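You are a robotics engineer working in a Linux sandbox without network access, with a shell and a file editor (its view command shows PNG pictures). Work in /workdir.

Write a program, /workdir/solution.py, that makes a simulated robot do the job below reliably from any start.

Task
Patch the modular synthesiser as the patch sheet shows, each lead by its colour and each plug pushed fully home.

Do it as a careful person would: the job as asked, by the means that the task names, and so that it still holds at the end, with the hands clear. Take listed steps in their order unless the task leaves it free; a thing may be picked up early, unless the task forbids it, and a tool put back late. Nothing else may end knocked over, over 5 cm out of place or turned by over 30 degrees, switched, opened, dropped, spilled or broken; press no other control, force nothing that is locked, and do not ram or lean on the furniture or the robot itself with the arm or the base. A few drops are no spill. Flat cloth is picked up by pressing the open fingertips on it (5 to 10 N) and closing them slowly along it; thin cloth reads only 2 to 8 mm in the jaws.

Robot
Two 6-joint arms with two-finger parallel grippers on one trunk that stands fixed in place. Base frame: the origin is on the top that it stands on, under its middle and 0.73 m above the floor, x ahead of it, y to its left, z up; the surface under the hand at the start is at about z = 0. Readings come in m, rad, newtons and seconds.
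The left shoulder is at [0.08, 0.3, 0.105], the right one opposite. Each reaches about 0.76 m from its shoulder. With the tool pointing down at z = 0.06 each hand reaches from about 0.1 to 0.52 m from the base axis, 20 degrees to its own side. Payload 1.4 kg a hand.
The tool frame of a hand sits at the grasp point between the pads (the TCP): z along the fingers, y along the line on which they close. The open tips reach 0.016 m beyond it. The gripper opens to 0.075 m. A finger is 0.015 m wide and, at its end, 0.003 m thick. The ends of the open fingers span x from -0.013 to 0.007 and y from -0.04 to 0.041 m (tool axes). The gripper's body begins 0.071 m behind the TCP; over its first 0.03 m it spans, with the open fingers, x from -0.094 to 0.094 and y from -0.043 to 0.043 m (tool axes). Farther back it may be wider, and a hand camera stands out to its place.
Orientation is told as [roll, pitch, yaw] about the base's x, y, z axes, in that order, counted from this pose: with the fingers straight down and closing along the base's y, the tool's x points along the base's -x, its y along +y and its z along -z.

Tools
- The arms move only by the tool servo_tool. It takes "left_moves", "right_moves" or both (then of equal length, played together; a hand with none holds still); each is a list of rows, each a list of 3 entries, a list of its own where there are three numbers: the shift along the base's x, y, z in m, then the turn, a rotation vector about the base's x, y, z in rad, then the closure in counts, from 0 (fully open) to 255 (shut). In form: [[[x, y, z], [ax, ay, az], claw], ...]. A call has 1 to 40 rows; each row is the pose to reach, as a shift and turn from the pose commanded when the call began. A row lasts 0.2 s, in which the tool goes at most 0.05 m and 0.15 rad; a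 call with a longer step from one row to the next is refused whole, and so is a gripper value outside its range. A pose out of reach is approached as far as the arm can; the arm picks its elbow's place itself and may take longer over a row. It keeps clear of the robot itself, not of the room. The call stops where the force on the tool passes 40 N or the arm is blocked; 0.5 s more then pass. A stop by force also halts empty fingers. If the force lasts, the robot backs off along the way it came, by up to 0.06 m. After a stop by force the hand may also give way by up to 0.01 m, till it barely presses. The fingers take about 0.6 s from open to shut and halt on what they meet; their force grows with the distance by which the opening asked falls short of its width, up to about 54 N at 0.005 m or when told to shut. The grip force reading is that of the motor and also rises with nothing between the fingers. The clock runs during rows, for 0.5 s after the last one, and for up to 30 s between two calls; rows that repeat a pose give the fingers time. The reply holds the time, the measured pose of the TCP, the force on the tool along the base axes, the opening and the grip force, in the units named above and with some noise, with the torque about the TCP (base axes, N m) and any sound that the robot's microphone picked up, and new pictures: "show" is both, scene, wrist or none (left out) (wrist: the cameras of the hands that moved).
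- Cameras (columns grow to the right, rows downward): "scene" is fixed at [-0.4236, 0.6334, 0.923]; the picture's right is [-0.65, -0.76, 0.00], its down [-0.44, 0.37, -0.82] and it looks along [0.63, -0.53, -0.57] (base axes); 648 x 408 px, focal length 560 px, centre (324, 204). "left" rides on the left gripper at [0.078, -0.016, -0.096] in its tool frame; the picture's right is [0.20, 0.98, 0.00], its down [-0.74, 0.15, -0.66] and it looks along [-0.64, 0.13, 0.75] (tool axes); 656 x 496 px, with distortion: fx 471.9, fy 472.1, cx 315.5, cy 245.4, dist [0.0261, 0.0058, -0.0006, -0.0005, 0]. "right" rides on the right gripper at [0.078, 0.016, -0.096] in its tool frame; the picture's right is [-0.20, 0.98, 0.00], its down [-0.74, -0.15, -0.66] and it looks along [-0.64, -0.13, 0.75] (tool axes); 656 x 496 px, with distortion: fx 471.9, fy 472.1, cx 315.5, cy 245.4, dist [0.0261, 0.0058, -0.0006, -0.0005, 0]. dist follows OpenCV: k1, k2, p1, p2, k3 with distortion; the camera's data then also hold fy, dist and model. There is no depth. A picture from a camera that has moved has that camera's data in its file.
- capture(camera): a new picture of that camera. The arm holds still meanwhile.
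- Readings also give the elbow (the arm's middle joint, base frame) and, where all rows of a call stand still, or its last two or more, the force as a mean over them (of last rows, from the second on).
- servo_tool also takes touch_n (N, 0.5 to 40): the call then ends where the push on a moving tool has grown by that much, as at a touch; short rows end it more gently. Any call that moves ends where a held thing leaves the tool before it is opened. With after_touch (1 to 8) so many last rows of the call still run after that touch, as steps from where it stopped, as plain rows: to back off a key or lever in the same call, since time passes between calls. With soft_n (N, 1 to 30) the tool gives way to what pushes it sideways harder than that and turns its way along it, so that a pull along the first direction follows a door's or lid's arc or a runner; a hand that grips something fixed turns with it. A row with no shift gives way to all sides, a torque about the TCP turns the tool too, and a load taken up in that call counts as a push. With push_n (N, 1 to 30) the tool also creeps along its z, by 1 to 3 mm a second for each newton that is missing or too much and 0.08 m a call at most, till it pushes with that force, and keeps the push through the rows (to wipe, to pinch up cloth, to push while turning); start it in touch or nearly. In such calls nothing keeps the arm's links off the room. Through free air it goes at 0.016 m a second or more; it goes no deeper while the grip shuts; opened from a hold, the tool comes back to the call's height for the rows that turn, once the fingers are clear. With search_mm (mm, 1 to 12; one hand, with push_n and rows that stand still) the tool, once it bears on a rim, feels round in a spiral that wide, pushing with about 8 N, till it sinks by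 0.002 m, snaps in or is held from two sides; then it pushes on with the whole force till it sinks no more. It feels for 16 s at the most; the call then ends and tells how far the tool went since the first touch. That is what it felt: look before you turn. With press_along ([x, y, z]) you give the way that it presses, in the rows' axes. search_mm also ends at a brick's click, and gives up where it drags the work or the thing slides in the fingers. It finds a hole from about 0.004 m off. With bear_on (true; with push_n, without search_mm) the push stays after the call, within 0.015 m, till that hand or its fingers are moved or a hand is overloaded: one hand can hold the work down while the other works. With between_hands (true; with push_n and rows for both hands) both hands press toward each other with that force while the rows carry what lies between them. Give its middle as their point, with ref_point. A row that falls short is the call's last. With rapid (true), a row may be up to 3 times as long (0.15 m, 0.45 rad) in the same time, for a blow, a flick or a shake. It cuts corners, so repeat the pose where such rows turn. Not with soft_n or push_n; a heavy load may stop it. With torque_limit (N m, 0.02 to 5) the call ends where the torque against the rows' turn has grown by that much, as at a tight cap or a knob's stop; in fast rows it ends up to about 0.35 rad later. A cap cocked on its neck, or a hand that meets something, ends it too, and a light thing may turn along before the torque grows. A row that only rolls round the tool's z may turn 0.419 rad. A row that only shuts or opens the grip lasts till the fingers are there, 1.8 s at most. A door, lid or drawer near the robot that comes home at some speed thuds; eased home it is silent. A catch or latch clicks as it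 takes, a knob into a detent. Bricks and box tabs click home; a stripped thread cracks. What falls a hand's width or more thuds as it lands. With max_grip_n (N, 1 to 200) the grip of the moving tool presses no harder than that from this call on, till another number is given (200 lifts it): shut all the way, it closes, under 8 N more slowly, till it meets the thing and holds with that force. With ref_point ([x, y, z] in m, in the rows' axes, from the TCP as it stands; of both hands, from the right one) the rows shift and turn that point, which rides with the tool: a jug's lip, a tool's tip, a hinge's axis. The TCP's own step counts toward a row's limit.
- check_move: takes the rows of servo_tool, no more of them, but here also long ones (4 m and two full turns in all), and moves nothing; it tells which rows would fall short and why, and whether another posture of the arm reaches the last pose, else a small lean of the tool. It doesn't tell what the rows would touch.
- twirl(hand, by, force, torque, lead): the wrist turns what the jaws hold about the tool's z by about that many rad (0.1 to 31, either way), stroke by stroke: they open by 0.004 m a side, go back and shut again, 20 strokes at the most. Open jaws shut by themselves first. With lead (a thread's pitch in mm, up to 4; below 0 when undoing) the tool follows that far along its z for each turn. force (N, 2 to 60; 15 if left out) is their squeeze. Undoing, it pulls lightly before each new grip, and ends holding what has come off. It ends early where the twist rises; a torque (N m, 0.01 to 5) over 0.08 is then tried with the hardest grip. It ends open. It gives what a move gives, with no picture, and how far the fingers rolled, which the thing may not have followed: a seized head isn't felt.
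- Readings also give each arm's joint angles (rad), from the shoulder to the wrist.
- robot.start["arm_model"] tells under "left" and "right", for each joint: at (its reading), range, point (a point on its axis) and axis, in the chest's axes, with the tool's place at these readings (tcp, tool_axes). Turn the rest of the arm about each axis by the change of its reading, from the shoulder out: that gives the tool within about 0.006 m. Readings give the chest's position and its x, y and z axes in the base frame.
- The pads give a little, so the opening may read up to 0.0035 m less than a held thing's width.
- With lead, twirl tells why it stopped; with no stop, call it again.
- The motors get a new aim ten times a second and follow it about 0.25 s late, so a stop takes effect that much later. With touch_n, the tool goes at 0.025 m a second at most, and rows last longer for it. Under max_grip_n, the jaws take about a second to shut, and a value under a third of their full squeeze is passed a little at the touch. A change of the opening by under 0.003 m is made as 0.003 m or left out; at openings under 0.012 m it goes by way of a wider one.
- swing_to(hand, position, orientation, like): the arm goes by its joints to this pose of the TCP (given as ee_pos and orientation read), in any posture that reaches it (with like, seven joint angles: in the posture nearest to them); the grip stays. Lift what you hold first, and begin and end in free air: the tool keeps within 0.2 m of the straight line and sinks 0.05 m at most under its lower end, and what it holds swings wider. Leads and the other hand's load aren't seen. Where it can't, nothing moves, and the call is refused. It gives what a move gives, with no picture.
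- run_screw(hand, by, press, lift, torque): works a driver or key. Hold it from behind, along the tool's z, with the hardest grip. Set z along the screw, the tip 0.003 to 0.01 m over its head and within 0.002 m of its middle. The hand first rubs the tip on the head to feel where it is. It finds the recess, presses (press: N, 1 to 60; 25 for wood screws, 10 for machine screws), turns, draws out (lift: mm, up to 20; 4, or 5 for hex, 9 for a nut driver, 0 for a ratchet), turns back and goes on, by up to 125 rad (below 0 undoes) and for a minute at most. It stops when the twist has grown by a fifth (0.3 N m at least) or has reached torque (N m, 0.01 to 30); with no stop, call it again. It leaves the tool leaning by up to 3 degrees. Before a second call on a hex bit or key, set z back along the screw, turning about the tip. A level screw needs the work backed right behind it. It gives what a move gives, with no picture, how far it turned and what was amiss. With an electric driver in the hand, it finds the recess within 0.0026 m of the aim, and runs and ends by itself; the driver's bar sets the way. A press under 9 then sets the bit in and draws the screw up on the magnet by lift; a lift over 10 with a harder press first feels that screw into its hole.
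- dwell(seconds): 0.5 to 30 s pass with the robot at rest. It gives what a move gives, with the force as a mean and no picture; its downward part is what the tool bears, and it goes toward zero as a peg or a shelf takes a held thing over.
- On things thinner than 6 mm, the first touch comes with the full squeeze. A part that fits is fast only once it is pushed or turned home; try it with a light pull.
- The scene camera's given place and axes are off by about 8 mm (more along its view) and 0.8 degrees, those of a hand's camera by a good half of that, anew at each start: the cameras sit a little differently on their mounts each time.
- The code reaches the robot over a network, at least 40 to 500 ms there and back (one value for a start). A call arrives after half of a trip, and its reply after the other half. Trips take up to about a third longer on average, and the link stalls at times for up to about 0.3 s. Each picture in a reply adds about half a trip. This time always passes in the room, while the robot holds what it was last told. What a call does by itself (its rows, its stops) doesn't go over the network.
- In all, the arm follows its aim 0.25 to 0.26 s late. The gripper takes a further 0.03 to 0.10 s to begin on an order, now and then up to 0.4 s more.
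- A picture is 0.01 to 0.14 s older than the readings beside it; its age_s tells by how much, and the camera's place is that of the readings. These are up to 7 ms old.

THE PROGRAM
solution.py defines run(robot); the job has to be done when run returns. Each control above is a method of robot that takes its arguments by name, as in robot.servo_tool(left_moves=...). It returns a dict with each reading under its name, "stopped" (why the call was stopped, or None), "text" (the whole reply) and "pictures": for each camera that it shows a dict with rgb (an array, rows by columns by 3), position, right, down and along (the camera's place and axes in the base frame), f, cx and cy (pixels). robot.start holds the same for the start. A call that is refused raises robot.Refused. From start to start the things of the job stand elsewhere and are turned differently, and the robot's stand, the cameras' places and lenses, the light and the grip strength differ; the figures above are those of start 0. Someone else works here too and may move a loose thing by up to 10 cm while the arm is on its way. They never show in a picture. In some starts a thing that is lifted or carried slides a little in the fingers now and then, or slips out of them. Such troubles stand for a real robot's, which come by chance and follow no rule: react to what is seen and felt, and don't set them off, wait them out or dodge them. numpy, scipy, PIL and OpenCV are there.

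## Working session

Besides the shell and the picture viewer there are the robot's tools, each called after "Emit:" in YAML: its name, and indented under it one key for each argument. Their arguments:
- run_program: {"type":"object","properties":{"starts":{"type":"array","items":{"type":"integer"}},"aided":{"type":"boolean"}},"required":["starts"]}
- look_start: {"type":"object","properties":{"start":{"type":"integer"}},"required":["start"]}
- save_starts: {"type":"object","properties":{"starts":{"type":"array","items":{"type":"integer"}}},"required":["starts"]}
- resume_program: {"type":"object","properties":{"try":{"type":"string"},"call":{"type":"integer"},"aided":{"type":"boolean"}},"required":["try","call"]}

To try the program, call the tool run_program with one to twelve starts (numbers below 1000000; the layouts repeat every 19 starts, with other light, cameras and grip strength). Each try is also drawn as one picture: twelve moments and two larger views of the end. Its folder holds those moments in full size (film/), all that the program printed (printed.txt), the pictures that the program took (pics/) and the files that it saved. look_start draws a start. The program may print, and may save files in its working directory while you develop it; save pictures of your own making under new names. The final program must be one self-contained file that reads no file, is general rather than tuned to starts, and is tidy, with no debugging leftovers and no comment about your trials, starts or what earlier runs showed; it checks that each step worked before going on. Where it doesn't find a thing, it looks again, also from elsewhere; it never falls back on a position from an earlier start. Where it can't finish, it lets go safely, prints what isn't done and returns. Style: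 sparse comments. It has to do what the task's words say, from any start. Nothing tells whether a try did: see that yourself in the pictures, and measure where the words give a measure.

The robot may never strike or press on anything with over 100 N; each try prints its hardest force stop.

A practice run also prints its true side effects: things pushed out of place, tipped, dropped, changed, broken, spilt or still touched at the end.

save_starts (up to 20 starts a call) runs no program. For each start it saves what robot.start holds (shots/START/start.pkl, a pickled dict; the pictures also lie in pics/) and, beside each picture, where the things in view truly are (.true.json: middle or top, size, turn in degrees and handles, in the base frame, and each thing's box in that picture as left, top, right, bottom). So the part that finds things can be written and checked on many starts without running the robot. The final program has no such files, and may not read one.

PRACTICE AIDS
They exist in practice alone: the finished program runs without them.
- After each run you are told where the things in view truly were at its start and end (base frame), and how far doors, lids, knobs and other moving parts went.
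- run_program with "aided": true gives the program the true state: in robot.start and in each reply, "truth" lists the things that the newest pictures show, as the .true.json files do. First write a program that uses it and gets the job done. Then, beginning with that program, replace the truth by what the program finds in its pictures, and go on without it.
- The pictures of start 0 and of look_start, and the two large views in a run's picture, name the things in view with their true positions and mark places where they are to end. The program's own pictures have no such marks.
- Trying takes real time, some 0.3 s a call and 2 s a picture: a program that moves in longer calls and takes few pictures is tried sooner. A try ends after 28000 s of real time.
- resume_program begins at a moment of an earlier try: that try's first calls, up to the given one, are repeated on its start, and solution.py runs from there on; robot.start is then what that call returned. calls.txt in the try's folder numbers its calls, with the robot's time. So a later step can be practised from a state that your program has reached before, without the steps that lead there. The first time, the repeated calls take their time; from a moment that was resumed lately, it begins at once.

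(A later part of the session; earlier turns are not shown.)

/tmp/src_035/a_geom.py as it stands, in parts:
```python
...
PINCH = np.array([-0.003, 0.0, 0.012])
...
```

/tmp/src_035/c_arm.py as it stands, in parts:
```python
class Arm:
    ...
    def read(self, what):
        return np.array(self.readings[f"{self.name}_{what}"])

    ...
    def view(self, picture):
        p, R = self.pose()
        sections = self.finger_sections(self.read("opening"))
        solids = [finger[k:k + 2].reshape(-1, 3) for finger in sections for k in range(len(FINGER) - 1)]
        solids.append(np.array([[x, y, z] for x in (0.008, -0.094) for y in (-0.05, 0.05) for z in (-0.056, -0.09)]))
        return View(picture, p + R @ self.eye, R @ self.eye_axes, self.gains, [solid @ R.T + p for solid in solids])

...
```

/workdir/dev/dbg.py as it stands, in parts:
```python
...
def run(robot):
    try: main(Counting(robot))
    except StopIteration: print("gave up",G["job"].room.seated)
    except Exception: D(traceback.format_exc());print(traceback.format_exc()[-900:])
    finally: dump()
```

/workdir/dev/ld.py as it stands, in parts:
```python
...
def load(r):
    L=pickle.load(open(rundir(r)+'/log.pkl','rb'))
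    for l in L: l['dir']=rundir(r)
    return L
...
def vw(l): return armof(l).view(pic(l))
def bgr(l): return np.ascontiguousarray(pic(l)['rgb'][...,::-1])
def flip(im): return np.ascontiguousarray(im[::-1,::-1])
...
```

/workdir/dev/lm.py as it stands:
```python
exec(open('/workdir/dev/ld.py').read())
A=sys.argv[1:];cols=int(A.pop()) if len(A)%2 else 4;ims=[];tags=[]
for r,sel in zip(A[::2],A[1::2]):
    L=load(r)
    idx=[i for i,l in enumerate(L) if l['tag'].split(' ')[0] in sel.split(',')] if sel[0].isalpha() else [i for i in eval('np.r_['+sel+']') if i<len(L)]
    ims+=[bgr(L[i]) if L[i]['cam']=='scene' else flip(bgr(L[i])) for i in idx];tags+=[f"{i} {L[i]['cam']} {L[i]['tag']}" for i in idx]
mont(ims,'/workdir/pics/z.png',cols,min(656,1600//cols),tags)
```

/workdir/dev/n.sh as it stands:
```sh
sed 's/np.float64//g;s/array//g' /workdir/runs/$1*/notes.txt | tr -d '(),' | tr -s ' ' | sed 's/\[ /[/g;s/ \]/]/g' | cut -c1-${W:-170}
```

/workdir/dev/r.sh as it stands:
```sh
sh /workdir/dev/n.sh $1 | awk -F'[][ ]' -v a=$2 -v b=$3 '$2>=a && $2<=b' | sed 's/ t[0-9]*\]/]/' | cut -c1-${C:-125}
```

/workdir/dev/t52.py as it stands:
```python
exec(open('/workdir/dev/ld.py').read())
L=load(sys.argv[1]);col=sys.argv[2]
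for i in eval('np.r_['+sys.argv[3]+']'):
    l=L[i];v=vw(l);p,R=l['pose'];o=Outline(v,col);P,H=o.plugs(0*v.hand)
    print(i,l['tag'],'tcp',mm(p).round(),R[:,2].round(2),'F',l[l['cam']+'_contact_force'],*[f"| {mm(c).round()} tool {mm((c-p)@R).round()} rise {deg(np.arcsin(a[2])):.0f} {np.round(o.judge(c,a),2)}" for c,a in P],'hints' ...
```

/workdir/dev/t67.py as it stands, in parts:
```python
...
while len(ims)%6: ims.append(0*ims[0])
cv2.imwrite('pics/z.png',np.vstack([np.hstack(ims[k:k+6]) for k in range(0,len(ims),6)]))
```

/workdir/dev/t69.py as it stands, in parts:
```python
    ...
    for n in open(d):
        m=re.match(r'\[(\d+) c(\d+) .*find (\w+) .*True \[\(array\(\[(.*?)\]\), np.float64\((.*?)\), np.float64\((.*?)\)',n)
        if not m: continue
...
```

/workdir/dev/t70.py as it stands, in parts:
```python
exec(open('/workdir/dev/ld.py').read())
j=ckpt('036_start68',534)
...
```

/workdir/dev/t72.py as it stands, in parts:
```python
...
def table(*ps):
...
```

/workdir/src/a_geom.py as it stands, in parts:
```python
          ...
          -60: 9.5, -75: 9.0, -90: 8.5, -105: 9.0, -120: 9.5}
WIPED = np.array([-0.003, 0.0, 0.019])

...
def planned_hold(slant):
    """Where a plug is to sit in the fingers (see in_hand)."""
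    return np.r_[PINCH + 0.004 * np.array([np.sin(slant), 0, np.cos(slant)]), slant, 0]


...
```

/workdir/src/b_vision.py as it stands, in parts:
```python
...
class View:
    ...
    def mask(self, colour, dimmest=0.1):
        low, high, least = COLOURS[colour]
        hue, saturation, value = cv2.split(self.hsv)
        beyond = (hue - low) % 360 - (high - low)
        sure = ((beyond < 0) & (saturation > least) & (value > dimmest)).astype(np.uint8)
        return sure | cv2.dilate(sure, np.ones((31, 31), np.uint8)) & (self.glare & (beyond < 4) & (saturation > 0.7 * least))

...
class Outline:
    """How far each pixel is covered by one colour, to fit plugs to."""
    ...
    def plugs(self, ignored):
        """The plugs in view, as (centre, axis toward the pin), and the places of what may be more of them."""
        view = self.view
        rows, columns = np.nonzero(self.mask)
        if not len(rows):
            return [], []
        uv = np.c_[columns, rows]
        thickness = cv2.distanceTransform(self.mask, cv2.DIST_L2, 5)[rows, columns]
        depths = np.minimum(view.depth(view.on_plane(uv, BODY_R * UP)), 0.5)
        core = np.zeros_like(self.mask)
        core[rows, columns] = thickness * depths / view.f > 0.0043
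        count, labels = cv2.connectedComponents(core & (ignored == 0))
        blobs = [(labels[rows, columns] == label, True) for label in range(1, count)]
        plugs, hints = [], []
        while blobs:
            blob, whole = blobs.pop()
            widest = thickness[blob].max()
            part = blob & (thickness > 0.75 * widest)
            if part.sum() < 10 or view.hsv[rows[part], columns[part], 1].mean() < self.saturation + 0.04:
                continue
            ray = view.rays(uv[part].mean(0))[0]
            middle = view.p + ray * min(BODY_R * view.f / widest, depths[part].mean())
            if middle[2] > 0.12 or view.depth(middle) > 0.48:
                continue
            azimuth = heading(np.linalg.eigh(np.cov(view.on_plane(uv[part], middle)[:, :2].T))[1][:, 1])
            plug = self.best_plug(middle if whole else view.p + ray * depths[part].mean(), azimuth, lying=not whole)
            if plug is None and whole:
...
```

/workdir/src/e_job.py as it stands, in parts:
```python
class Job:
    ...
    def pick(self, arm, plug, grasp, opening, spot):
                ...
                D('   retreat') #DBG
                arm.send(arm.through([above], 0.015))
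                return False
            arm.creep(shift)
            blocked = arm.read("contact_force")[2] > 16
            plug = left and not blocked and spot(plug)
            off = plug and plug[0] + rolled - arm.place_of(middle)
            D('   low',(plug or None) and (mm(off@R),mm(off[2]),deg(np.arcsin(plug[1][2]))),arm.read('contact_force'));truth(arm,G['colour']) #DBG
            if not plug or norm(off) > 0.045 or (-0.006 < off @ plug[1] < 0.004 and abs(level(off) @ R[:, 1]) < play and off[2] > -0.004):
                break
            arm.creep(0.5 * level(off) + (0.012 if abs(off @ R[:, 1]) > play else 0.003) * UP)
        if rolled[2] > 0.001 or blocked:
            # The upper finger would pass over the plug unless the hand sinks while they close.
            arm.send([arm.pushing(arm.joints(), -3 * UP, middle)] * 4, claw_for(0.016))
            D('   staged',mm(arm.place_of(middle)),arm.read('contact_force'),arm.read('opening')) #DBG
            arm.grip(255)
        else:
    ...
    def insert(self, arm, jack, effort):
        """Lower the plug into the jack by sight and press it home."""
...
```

Emit:
resume_program:
  try: "037_start64"
  call: 154

```text
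start 64: the program ran to its end; ended at 433 s after 105 calls; force stops 0; side effects: none; picture: runs/039_start64/film.png
truly, at the start (base frame, m): red patch lead middle [0.463, 0.427, 0.003]; red patch plug middle [0.466, 0.325, 0.006], turned -166.0 degrees; red patch plug middle [0.506, 0.335, 0.006], turned -166.0 degrees; yellow patch lead middle [0.545, -0.344, 0.006]; yellow patch plug middle [0.57, -0.239, 0.006], turned 158.0 degrees; yellow patch plug middle [0.609, -0.269, 0.006], turned 156.0 degrees; blue patch lead middle [0.525, -0.341, 0.003]; blue patch plug middle [0.456, -0.271, 0.006], turned -150.0 degrees; blue patch plug middle [0.495, -0.237, 0.006], turned -158.0 degrees; green patch lead middle [0.364, 0.437, 0.003]; green patch plug middle [0.37, 0.335, 0.006], turned -165.0 degrees; green patch plug middle [0.41, 0.346, 0.006], turned -165.0 degrees; orange patch lead middle [0.398, -0.29, 0.003]; orange patch plug middle [0.385, -0.188, 0.006], turned 175.0 degrees; orange patch plug middle [0.427, -0.191, 0.006], turned 175.0 degrees; purple patch lead middle [0.532, 0.505, 0.003]
truly, at the end (base frame, m): red patch lead middle [0.339, 0.151, 0.125]; red patch plug middle [0.299, 0.098, 0.063], turned 91.0 degrees; red patch plug middle [0.293, 0.202, 0.063], turned 109.0 degrees; yellow patch lead middle [0.3, 0.366, 0.017]; yellow patch plug middle [0.239, 0.346, 0.006], turned 174.0 degrees; yellow patch plug middle [0.218, 0.419, 0.006], turned -116.0 degrees; blue patch lead middle [0.526, -0.34, 0.003]; blue patch plug middle [0.456, -0.271, 0.006], turned -150.0 degrees; blue patch plug middle [0.495, -0.237, 0.006], turned -155.0 degrees; green patch lead middle [0.367, 0.438, 0.003]; green patch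 plug middle [0.391, 0.343, 0.006], turned -153.0 degrees; green patch plug middle [0.41, 0.346, 0.006], turned -165.0 degrees; orange patch lead middle [0.398, -0.29, 0.003]; orange patch plug middle [0.385, -0.188, 0.006], turned 175.0 degrees; orange patch plug middle [0.427, -0.191, 0.006], turned 175.0 degrees; purple patch lead middle [0.532, 0.505, 0.003]
A go at the yellow lead broke off: x
```

```bash
cd /workdir; grep "\] hold\|row \[\|left the" runs/039*/notes.txt | sed 's/ c[0-9]* t[0-9]*//; s/  */ /g; s/\[[01][^]]*\. *[0-9]* *\] 0\.0/ 0.0/' | cut -c1-70 | awk '/row/{print;next}{printf "%s ",$0}' | head -40
```

```text
[5] hold [-1.1 0.6 14.6] [58.2 0.6] 35  0.0107  [7] hold [-1.8 0.7 15.5] [59.8 0.5] 28.5  0.0116  [7] row [ 2.4 43.2 -15.7] 12.8 [-1. -0.4 0.5] 5.7
[8] hold [-0.7 0.4 13.5] [59.8 0.8] 29  0.0116  [8] row [ 2. 38.6 -16.6] 12.8 [-1.3 1.6 -0.4] 5.7
[9] hold [-0.9 1.1 7.2] [43.3 -2.5] 25.5  0.0116  [9] row [ 1.7 34.5 -17.3] 12.8 [-3.3 3.4 -1.4] 6.2
[10] hold [-23.3 0.9 -2. ] [21.1 0.8] 27.6  0.0116  [10] row [ 1. 29.2 -17.6] 12.8 [-1.6 0.8 -0.3] 6.0
[11] hold [-12.4 0.7 7.8] [59.9 -2.4] 28.2  0.0116  [11] row [ 0.7 25.4 -18.5] 12.9 [-2.1 1.7 -0.8] 5.6
[12] hold [-13.1 0.6 8.1] [54. -1.3] 29.3  0.0116  [12] row [ 0.5 24.5 -17.8] 13.8 [-1.5 3.8 -0.9] 6.1
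[13] hold [-13.2 0.6 7.1] [51.2 -1.4] 28  0.0116  [13] row [ 0.4 23.8 -17.6] 14.6 [-1.6 3.4 -0.2] 5.8
[14] hold [-12.9 0.8 7.8] [46.9 -1.9] 29.2  0.0116  [14] row [ -0.2 22.3 -15.2] 15.3 [-0.9 2.5 -0.9] 5.2
[15] hold [-13. 0.9 9.3] [44.5 -1.2] 27.4  0.0116  [15] row [ -1.1 19.6 -12.1] 15.4 [-1.9 4. -2.9] 5.4
[16] hold [-11.3 0.9 9. ] [43.4 -0.6] 26.8  0.0116  [16] row [-1.5 16.8 -8.5] 15.4 [-1.3 4.1 -1.4] 5.1
[17] hold [-14.1 1.8 15.2] [44.2 -0.2] 28.8  0.0116  [17] row [-2.4 14.4 -5.1] 15.5 [-1. 4.8 -2. ] 5.2
[18] hold [-12.6 1.4 14.2] [46.3 -1.8] 29.5  0.0116  [18] row [-2.1 13.9 -5.2] 12.9 [1.2 2.2 1.6] 5.2
[19] hold [-12.1 1.1 13.6] [46.8 -1.7] 27.5  0.0116  [19] row [-1.7 11.8 -4.4] 9.5 [1.5 1.4 0.8] 5.7
[19] said stopped in row 1 (left hand): the held thing left the tool; 
[20] hold [-4.4 1.1 1.6] [39.7 1.6] 21.9  0.0  [20] row [ 3.7 12.5 -4.9] 6.6 [-0.6 -0.5 0.1] 19.1
[21] hold [-16.1 0.1 1.8] [38.6 -0.5] 19.2  0.0  [26] hold [-0.1 0.5 13.9] [58.3 -0.2] 38.5  0.0107  [28] hold [-1.1 0.6 14.8] [54.3 1. ] 28.7  0.0116  [28] row [ 2.4 40.9 -15. ] 12.7 [1.5 1.2 0.9] 6.1
[29] hold [-0.2 0.5 13.9] [60. 0.4] 30.3  0.0116  [29] row [ 2.4 36.9 -14.9] 12.7 [-1.1 0.6 -0.3] 5.4
[30] hold [-2.2 0.1 9.6] [58.1 -1.3] 25.8  0.0116  [30] row [ 2.3 32.5 -15.4] 12.7 [-0.6 0.9 0.9] 6.4
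[31] hold [-9.8 0.7 13.3] [56.3 -1.3] 27.5  0.0116  [31] row [ 2. 28.5 -15.8] 12.7 [-1.8 0.8 0. ] 6.2
[32] hold [-8.5 0.3 5.3] [53.5 -0.3] 28.2  0.0116  [32] row [ 1.1 25.7 -15.9] 13.2 [-3. 2.6 -1.5] 5.9
[33] hold [-9.4 0.3 5.2] [51.2 -0.5] 29.4  0.0116  [33] row [ 0.4 24.7 -16.2] 14 [-4.5 1.7 -2.3] 6.1
[34] hold [-14.7 0.9 10.2] [53.6 -0.8] 31  0.0116  [34] row [ 0.3 24. -17. ] 14.8 [-2. 5. -0.6] 6.2
[35] hold [-14.2 1. 9.6] [51.6 -0.3] 32.6  0.0116  [35] row [ -0.4 21.9 -14.5] 15.5 [-1.5 4. -0.9] 5.1
[36] hold [-13.4 1. 9.1] [45.6 0.2] 30.3  0.0116  [36] row [ -0.6 19.2 -12. ] 15.5 [-2. 4.6 -0.6] 5.3
[37] hold [-11.2 0.8 8.6] [43.2 -0.3] 30.8  0.0116  [37] row [-1.4 16.8 -8.2] 15.6 [ 2.1 4.3 -0.8] 5.3
[38] hold [-12.1 0.9 11.4] [40.8 -0.4] 29.5  0.0116  [38] row [-2.5 13.9 -5.2] 15.6 [-0.5 3.1 -1.1] 5.1
[39] hold [-14.2 1.6 15.6] [45.8 -0.4] 28.7  0.0116  [39] row [-2. 13. -4.7] 13 [ 2.3 0.6 -0.7] 4.7
[40] hold [-16.8 1.6 17.6] [51.4 -1.8] 27.8  0.0113  [40] row [-1.7 10.2 -4.2] 8.9 [ 2.4 1.8 -1.1] 3.1
[41] hold [-15.1 1.5 15.5] [54. -0.8] 26.1  0.011  [41] row [-1.6 9.7 -4.7] 5.4 [ 3. 1.8 -0.1] 2.5
[42] hold [-6.9 0.5 18.5] [40.6 -0.2] 33.1  0.0087  
```

```bash
cd /workdir; cat > dev/t73.py <<'E'
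exec(open('/workdir/dev/ld.py').read())
ims=[];A=sys.argv[1:]
for r,idx in zip(A[::2],A[1::2]):
    L=load(r)
    for i in eval('np.r_['+idx+']'):
        im=flip(bgr(L[i]))[190:440,250:430].copy();cv2.putText(im,str(i),(3,14),0,0.5,(0,255,255));ims.append(im)
while len(ims)%9: ims.append(0*ims[0])
cv2.imwrite('pics/z.png',np.vstack([np.hstack(ims[k:k+9]) for k in range(0,len(ims),9)]))
E
python3 dev/t73.py 039 6,9,11,13,15,16,17,18,19,27,31,33,35,37,38,39,40,41
```

```text
(no output)
```

View /workdir/pics/z.png

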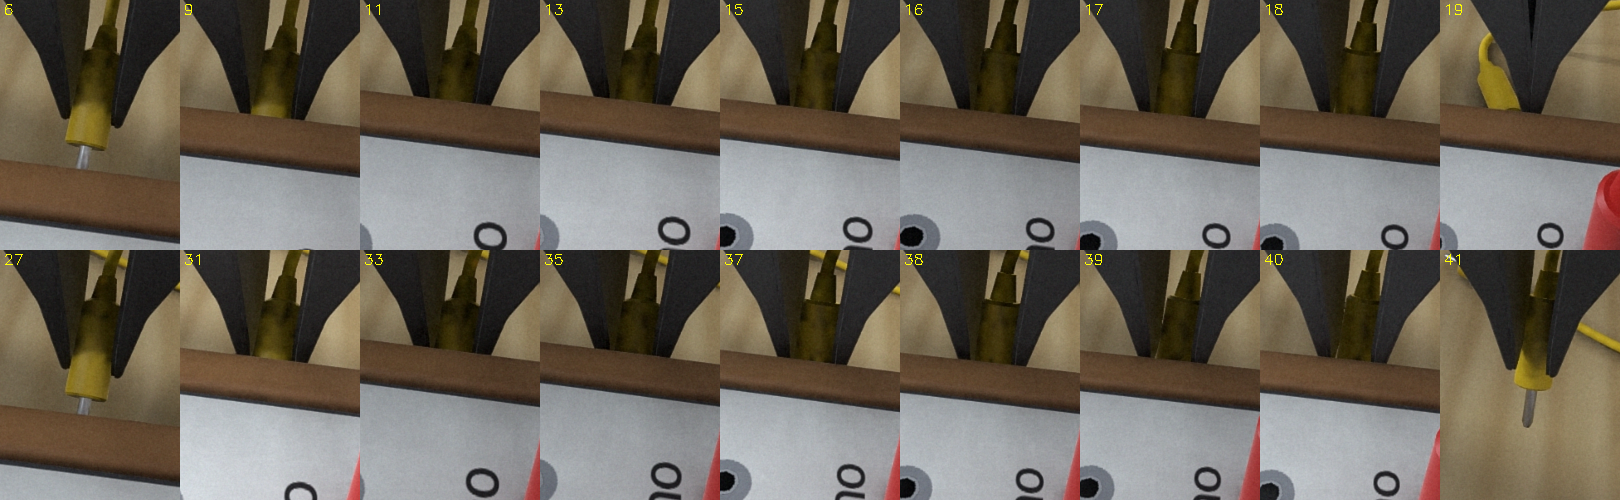

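```bash
cd /workdir; cat > dev/t74.py <<'E'
import subprocess,re,sys,numpy as np
sys.path.insert(0,'/workdir/dev');from t72 import table
S=subprocess.run(['python3','dev/s.py',*sys.argv[1:]],capture_output=True,text=True).stdout
R=np.array([[int(m[1]),int(m[2]),int(m[3]),'snap' not in m[4],'P31' in m[4] and 'snap' not in m[4]] for m in re.finditer(r'\((-?\d+),(-?\d+),(\d+)°[^)]*\) I\d+az([^(\n]*)',S)])
for name,k,e in(('z',1,[0,14,17,19,21,23,25,40]),('slant',2,[0,27,30,33,36,39,42,60])):
    print(name,*[f"{a}:{R[m,3].sum()}({R[m,4].sum()})/{m.sum()}" for a,b in zip(e,e[1:]) for m in [(R[:,k]>=a)&(R[:,k]<b)]],sep='  ')
T=table(*sys.argv[1:]);T=T[(T[:,2]>52)&(T[:,5]>10.35)];ok=T[:,8]==0
s=np.radians(T[:,2]);ax=np.c_[np.sin(s),np.cos(s)];c=[-3,12]+T[:,3:4]*ax+T[:,4:5]*np.c_[-np.cos(s),np.sin(s)]
u=(c-14.6*ax-[-5,16])@[0.81,0.59]
for a,b in zip([-30,-15,-13,-11.5,-10,-8.5,-7],[-15,-13,-11.5,-10,-8.5,-7,10]):
    m=(u>=a)&(u<b);print('tail',a,f"{T[m,8].sum():.0f}/{m.sum()}",T[m&ok,9:13].mean(0),T[m&ok,9:13].std(0))
import collections
for key in sorted({(r,s) for r,s in T[:,:2]}):
    m=(T[:,0]==key[0])&(T[:,1]==key[1])
    if m.sum()>8: print(f"{key[1]:.0f}:{T[m,8].sum():.0f}/{m.sum()} {np.median(T[m&ok,11]):.0f}°",end='  ')
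E
python3 dev/t74.py 02[89] 03[0-7]
```

```text
z  0:5(1)/16  14:7(1)/49  17:14(4)/95  19:13(6)/121  21:9(4)/108  23:6(2)/73  25:4(1)/26
slant  0:3(0)/22  27:3(2)/66  30:14(7)/140  33:13(5)/122  36:16(2)/88  39:4(1)/38  42:5(2)/12
tail -30 0/10 [-8.5 12.6 47.  10.6] [ 2.8  3.8 10.4  0.4]
tail -15 5/37 [-6.7 16.  37.5 10.6] [1.4 1.8 2.9 0.2]
tail -13 9/65 [-5.8 17.6 37.  10.6] [1.3 3.7 6.2 0.2]
tail -11.5 13/95 [-5.  18.8 34.2 10.6] [2.1 3.6 4.9 0.2]
tail -10 9/120 [-4.2 20.8 32.1 10.6] [1.1 1.8 3.3 0.2]
tail -8.5 3/69 [-3.5 21.9 30.4 10.7] [1.3 2.1 3.  0.2]
tail -7 0/30 [-2.3 24.6 28.2 10.6] [1.4 1.6 4.  0.2]
22:0/12 29°  25:0/10 35°  28:0/11 30°  30:0/11 33°  40:2/10 32°  41:1/11 32°  4:0/12 34°  16:3/13 32°  18:0/12 33°  26:1/12 34°  46:0/12 36°  59:0/12 33°  49:1/12 36°  55:0/10 34°  60:0/13 32°  43:2/14 32°  63:0/10 32°  65:0/12 32°  67:0/12 34°  72:0/13 34°  57:1/10 36°  58:2/16 34°  61:3/15 32°  64:5/17 31°  68:1/13 35°  78:8/19 34°  81:4/13 36°  87:2/14 35°  
```

```bash
cd /workdir; cat > /tmp/e.py <<'E'
import sys;sys.path.insert(0,'/workdir/dev');from ed import *
sub('a','''    """Where a plug is to sit in the fingers (see in_hand)."""
    return np.r_[PINCH + 0.004 * np.array([np.sin(slant), 0, np.cos(slant)]), slant, 0]''','''    """Where a plug is to sit in the fingers (see in_hand). Held near its tail, it stays between them when it is swung in."""
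    return np.r_[PINCH + 0.008 * abs(np.sin(slant)) * np.array([np.sin(slant), 0, np.cos(slant)]), slant, 0]''')
sub('a','WIPED = np.array([-0.003, 0.0, 0.019])','WIPED = np.array([-0.003, 0.0, 0.02])')
sub('e','-0.006 < off @ plug[1] < 0.004','-0.005 < off @ plug[1] < 0.0035')
E
python3 /tmp/e.py; python3 dev/lm.py 037_start57 61,72,173,196,198,214 037_start81 58,61,63 037_start87 114,116 037_start57 195 4; python3 dev/t52.py 037_start81 yellow 58,61 | cut -c1-200
```

```text
58 find_panel_again tcp [127.  76. 196.] [ 0.29 -0.17 -0.94] F [-0.1, 3.3, -3.9] | [288. 136. 110.] tool [-75. 133. 117.] rise -24 [1.   0.05] | [239. 172.  18.] tool [ 13. 139. 184.] rise 14 [1. 0.] 
61 find_panel_again tcp [127.  77. 194.] [ 0.29 -0.16 -0.94] F [0.7, 0.1, 1.0] | [288. 136. 110.] tool [-75. 131. 116.] rise -24 [1.   0.04] | [239. 172.  17.] tool [ 12. 137. 184.] rise 14 [1.   0.01
```

View /workdir/pics/z.png

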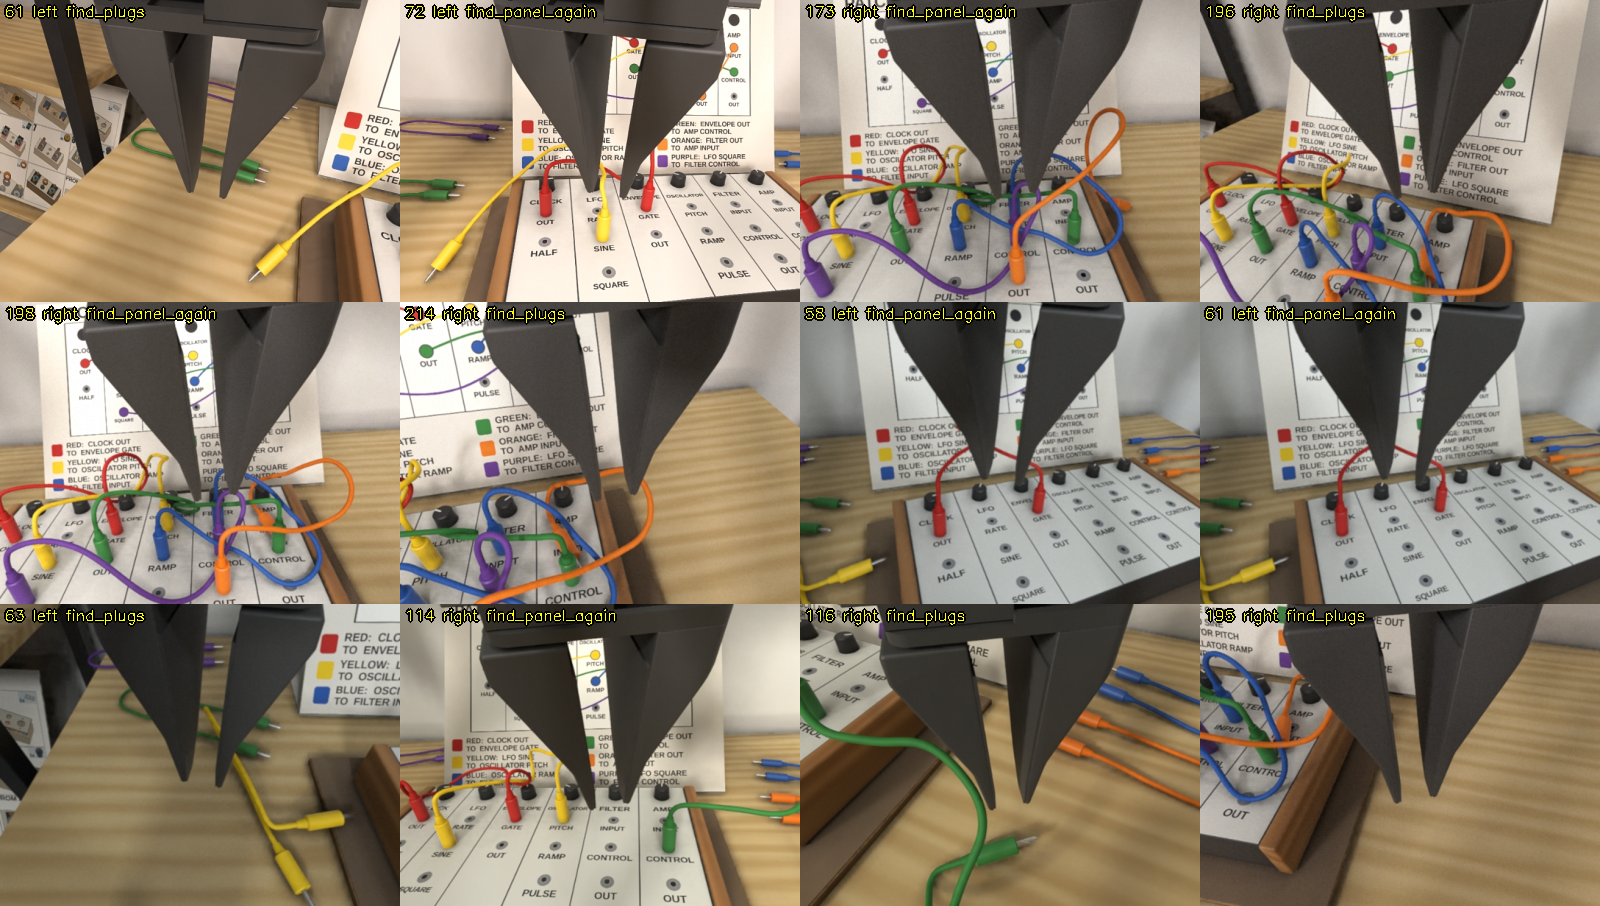

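```bash
cd /workdir; for a in "57 72" "57 173" "81 58" "87 114"; do set -- $a; C=230 sh dev/r.sh 037_start$1 $2 $2 | grep -v "hover x"; done; cat > dev/t75.py <<'E'
exec(open('/workdir/dev/ld.py').read())
L=load('037_start57');out=[]
for i,(y,x) in ((61,(420,445)),(72,(420,75))):
    v=vw(L[i]);o=Outline(v,'yellow')
    ims=[v.rgb[...,::-1].clip(0,255),np.dstack([v.mask('yellow')*255]*3),np.dstack([v.glare*255]*3),np.dstack([v.hsv[...,1]*255]*3)]
    out.append(np.hstack([cv2.resize(flip(im.astype(np.uint8))[y-50:y+50,x-50:x+50],None,fx=2,fy=2,interpolation=0) for im in ims]))
    h=flip(v.hsv)[y,x-26:x+26:3];print(h[:,0].round(),h[:,1].round(2),h[:,2].round(2),L[i]['gains'],sep='\n')
cv2.imwrite('pics/z.png',np.hstack(out))
E
python3 dev/t75.py
```

```text
[38. 37. 36. 35. 37. 44. 47. 49. 51. 54. 56. 58. 58. 56. 54. 51. 48. 42.]
[0.39 0.39 0.4  0.41 0.5  0.66 0.79 0.8  0.76 0.68 0.61 0.54 0.53 0.62 0.72 0.79 0.75 0.54]
[0.64 0.6  0.56 0.5  0.42 0.61 0.83 0.92 0.94 0.95 0.94 0.95 0.95 0.95 0.95 0.94 0.9  0.73]
[0.9459 0.9974 1.0625]
[37. 37. 37. 38. 44. 52. 57. 58. 59. 56. 51. 48. 46. 41. 36. 35. 36. 37.]
[0.34 0.35 0.34 0.37 0.53 0.72 0.7  0.63 0.57 0.64 0.78 0.84 0.83 0.67 0.45 0.41 0.4  0.39]
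[0.83 0.82 0.79 0.76 0.83 0.94 0.95 0.94 0.95 0.95 0.94 0.91 0.78 0.55 0.47 0.56 0.62 0.67]
[0.9459 0.9974 1.0625]
```

View /workdir/pics/z.png

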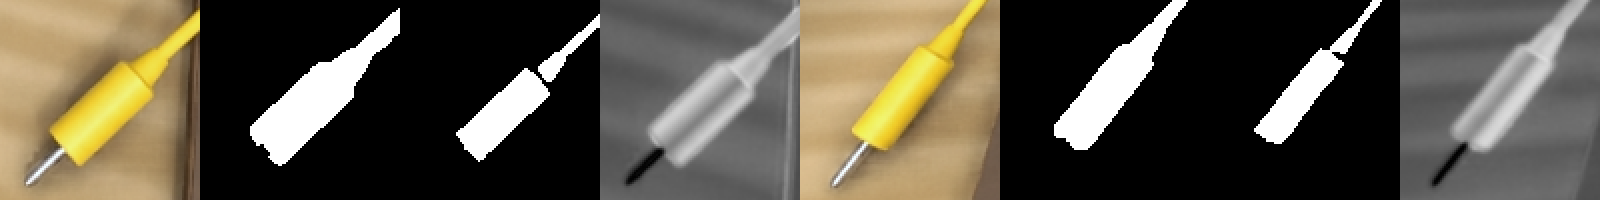

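```bash
cd /workdir; cat > /tmp/e.py <<'E'
import sys;sys.path.insert(0,'/workdir/dev');from ed import *
sub('b','''            if part.sum() < 10 or view.hsv[rows[part], columns[part], 1].mean() < self.saturation + 0.04:''','''            if part.sum() < 10 or vividness[part].mean() < self.saturation + 0.04:''')
sub('b','''        core = np.zeros_like(self.mask)
''','''        vividness = (view.hsv[..., 1] + 0.2 * view.glare)[rows, columns]
        core = np.zeros_like(self.mask)
''')
E
python3 /tmp/e.py; python3 dev/t52.py 037_start57 yellow 61 | cut -c60-200; grep -h -B3 "hover x.*False" runs/037*/notes.txt | grep -v CHECK | cut -c1-200
```

```text
.7, -0.1, 1.5] | [395. 137. 107.] tool [-103.  -94.   73.] rise 37 [1.   0.05] | [326. 168.  14.] tool [-26. -51. 153.] rise -22 [1. 0.] hint
```

```bash
cd /workdir; grep -h -B1 "hover x.*None" runs/037*/notes.txt | sed 's/array//g; s/np.float64//g; s/  */ /g' | cut -c1-200; python3 dev/lm.py 037_start57 71,172 037_start81 57,60 037_start87 113 5;  python3 dev/t52.py 037_start81 yellow 57,60 | cut -c1-200;
```

```text
[71 c212 t422] find yellow [283.3 173.8 0. ] True [(([331.4, 162.2, 5.9]), (147.7), (0.0))] [[327.5 164.8 5.8]]
[72 c214 t426] hover x cost 2.094 68 [ 0.37 -0.09 -0.92] skew 23.9 None
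--
[172 c553 t1071] find orange [ 324.9 -305.4 0. ] True [(([ 402.3, -253.4, 34.3]), (-41.3), (-53.6))] []
[173 c555 t1078] hover x cost 0.7514 46 [-0.17 -0.1 -0.98] skew -6.9 None
--
 [202.8 204.1 5.7]]
[58 c177 t344] hover x cost 0.4 60 [ 0.5 0. -0.87] skew 0 None
--
 [232.7 215.8 5.8]]
[61 c183 t369] hover x cost 0.7265 60 [ 0.5 0. -0.87] skew 12 None
--
[113 c361 t675] find green [ 250. -207.9 0. ] True [(([ 274.2, -255.6, 6.8]), (-34.6), (0.0))] []
[114 c363 t680] hover x cost 0.4 60 [ 0.5 0. -0.87] skew 0 None
57 spot tcp [263. 226.  68.] [ 0.45  0.23 -0.86] F [1.2, -3.1, 1.4] hints [202. 206.   6.] [236. 187.   6.] [269. 235.   6.]
60 spot tcp [302. 240.  65.] [ 0.39  0.32 -0.86] F [3.1, -2.7, 0.5] hints [237. 173.   6.]
```

View /workdir/pics/z.png

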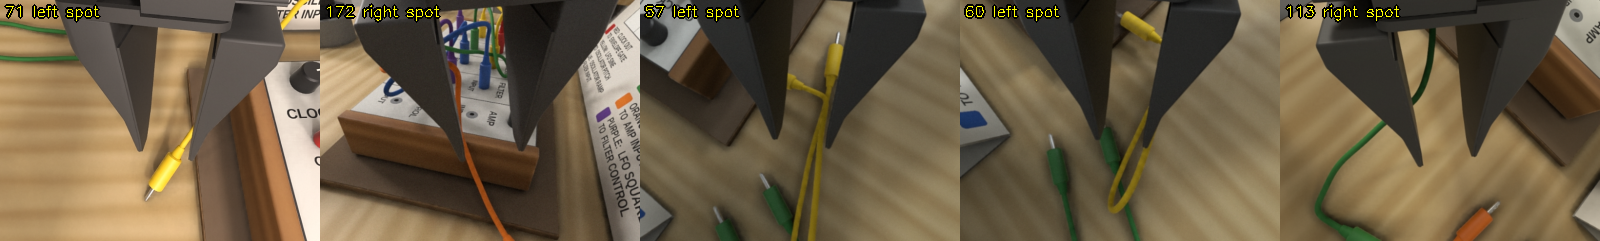

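```bash
cd /workdir && sh dev/mk.sh && wc -l solution.py src/*.py && cat dev/mk.sh && cat dev/dbg.py && ls
```

```text
  1859 solution.py
   151 src/a_geom.py
   409 src/b_vision.py
   226 src/c_arm.py
   291 src/d_scene.py
   697 src/e_job.py
  3633 total
cd /workdir; cat src/*.py dev/dbg.py "$@" > solution.py


import pickle, sys, glob, time, traceback
np.set_printoptions(precision=4,suppress=True,linewidth=200)
LOG=[];MOV=[];NOTES=[];G=dict(calls=0,pics=0,job=None,t=0)
class Counting:
    def __init__(s,r): s.r=r; s.start=r.start; s.Refused=r.Refused
    def __getattr__(s,n):
        f=getattr(s.r,n)
        def g(*a,**k):
            r=f(*a,**k);G['calls']+=1;G['pics']+=len(r.get('pictures') or {});G['t']=r.get('t',G['t'])
            odd=[l for l in r['text'].split('\n') if l and not l.startswith(('left_','right_','chest','head ','t:','left j','right j','stops so','hardest press'))]
            ss=[l for l in r['text'].split('\n') if l.startswith('hardest press')]
            if ss and ss!=G.get('ss'): G['ss']=ss;odd+=ss
            if n!='capture' and (odd or r['stopped']): D('said',r['stopped'] or '',[o[:150] for o in odd if not r['stopped'] or r['stopped'] not in o])
            return r
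        return g
def fmt(x):
    if isinstance(x,(float,np.floating)): return f'{x:.4g}'
    return str(x)
def D(*a): NOTES.append(f"[{len(LOG)} c{G['calls']} t{G['t']:.0f}] "+' '.join(fmt(x) for x in a))
def mm(v): return np.round(np.asarray(v)*1000,1)
def deg(v): return np.round(np.degrees(v),1)
_look=Arm.look
def look(self,tag=None):
    v=_look(self);f=sys._getframe(1)
    while f.f_code.co_name in('look_at',): f=f.f_back
    rd={k:x for k,x in self.readings.items() if k not in('pictures','text')}
    pic=self.readings['pictures'][self.name]
    rd['pictures']={self.name:{k:x for k,x in pic.items() if k!='rgb'}}
    LOG.append(dict(tag=tag or f.f_code.co_name,cam=self.name,vp=v.p,vR=v.R,gains=self.gains,pose=self.pose(),k=G['pics']-1,call=G['calls'],**rd))
    return v
Arm.look=look
def scene(robot,tag=''):
    r=robot.capture(camera='scene'); LOG.append(dict(tag=tag,cam='scene',k=G['pics']-1,call=G['calls'],**r))
_send=Arm.send
def send(self,path,claw=None,**o):
    path=list(path)
    q0=self.joints();a0=self.aimed_joints();r=_send(self,path,claw,**o)
    MOV.append(dict(arm=self.name,q0=q0,a0=a0,a=self.aimed_joints(),rows=len(path),opt=o,n=len(LOG),call=G['calls'],q=self.joints(),F=self.read('contact_force'),ok=r,by=sys._getframe(1).f_code.co_name,by2=sys._getframe(2).f_code.co_name));return r
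Arm.send=send
def state(a,tag=''):
    p,R=a.pose(); D(tag,f"p={mm(p)} z={R[:,2].round(2)} F={a.read('contact_force')} open={a.read('opening')} gf={a.read('gripper_force')}")
def truth(a,c,both=False):
    for t in a.readings.get('truth') or []:
        if t['name']==c+' patch plug' and (both or norm(np.array(t['centre'])-a.pose()[0])<0.05): D('      true',t['centre'],t['yaw'],t['tilt'],t['foot_top_z'])
def true_slant(a,c):
    p,R=a.pose();T=[t for t in a.readings.get('truth') or [] if t['name']==c+' patch plug' and norm(t['centre']-p)<0.05]
    if not T: return ''
    t=min(T,key=lambda t:norm(t['centre']-p));al=np.arange(0,120.,0.5);tilt=np.degrees(np.arccos(-(R[2,0]*np.sin(rad(al))+R[2,2]*np.cos(rad(al)))));k=tilt.argmin()
    return f"true {al[k+abs(tilt[k:]-t['tilt']).argmin()]}"
def checkpoint(tag=''):
    G['colour']=tag
    j=G['job'];rb=j.arms[0].robot;rd=j.arms[0].readings;pics=rd['pictures']
    for a in j.arms:a.robot=None
    rd['pictures']={};si=j.panel.sightings;j.panel.sightings=[];ce=j.panel.cells;j.panel.cells=None
    pickle.dump(j,open(f"ck{G['calls']}.pkl",'wb'));D('CHECKPOINT',G['calls'],tag)
    for a in j.arms:a.robot=rb
    rd['pictures']=pics;j.panel.sightings=si;j.panel.cells=ce
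def restore(robot,run,call):
    class U(pickle.Unpickler):
        def find_class(s,m,n): return globals()[n] if n in('Job','Arm','Chain','Panel','Room') else super().find_class(m,n)
    j=U(open(glob.glob(f'/workdir/runs/{run}*/ck{call}.pkl')[0],'rb')).load()
    j.arms[0].readings.update(robot.start);j.panel.cells=Panel().cells
    for a in j.arms:a.robot=robot
    G['job']=j;G['calls']=call;return j
G.update(fails=0,maxfails=24,t0=time.time())
def failed(f):
    G['fails']+=f;D('FAIL' if f else 'OK','real',time.time()-G['t0'],'cpu',time.process_time())
    if G['fails']>=G['maxfails']: raise StopIteration
def dump():
    for l in LOG: l['total']=G['pics']
    pickle.dump(LOG,open('log.pkl','wb'));pickle.dump(MOV,open('mov.pkl','wb'));open('notes.txt','w').write('\n'.join(NOTES)+'\n')
import types
_m=sys.modules['sol']=types.ModuleType('sol')
for _c in(Job,Arm,Chain,Panel,Room): _c.__module__='sol';setattr(_m,_c.__name__,_c)
_init=Job.__init__
def init(self,robot): G['job']=self;_init(self,robot)
Job.__init__=init
main=run
def run(robot):
    try: main(Counting(robot))
    except StopIteration: print("gave up",G["job"].room.seated)
    except Exception: D(traceback.format_exc());print(traceback.format_exc()[-900:])
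    finally: dump()
dev
pics
runs
shots
solution.py
src
src_old
start0
```

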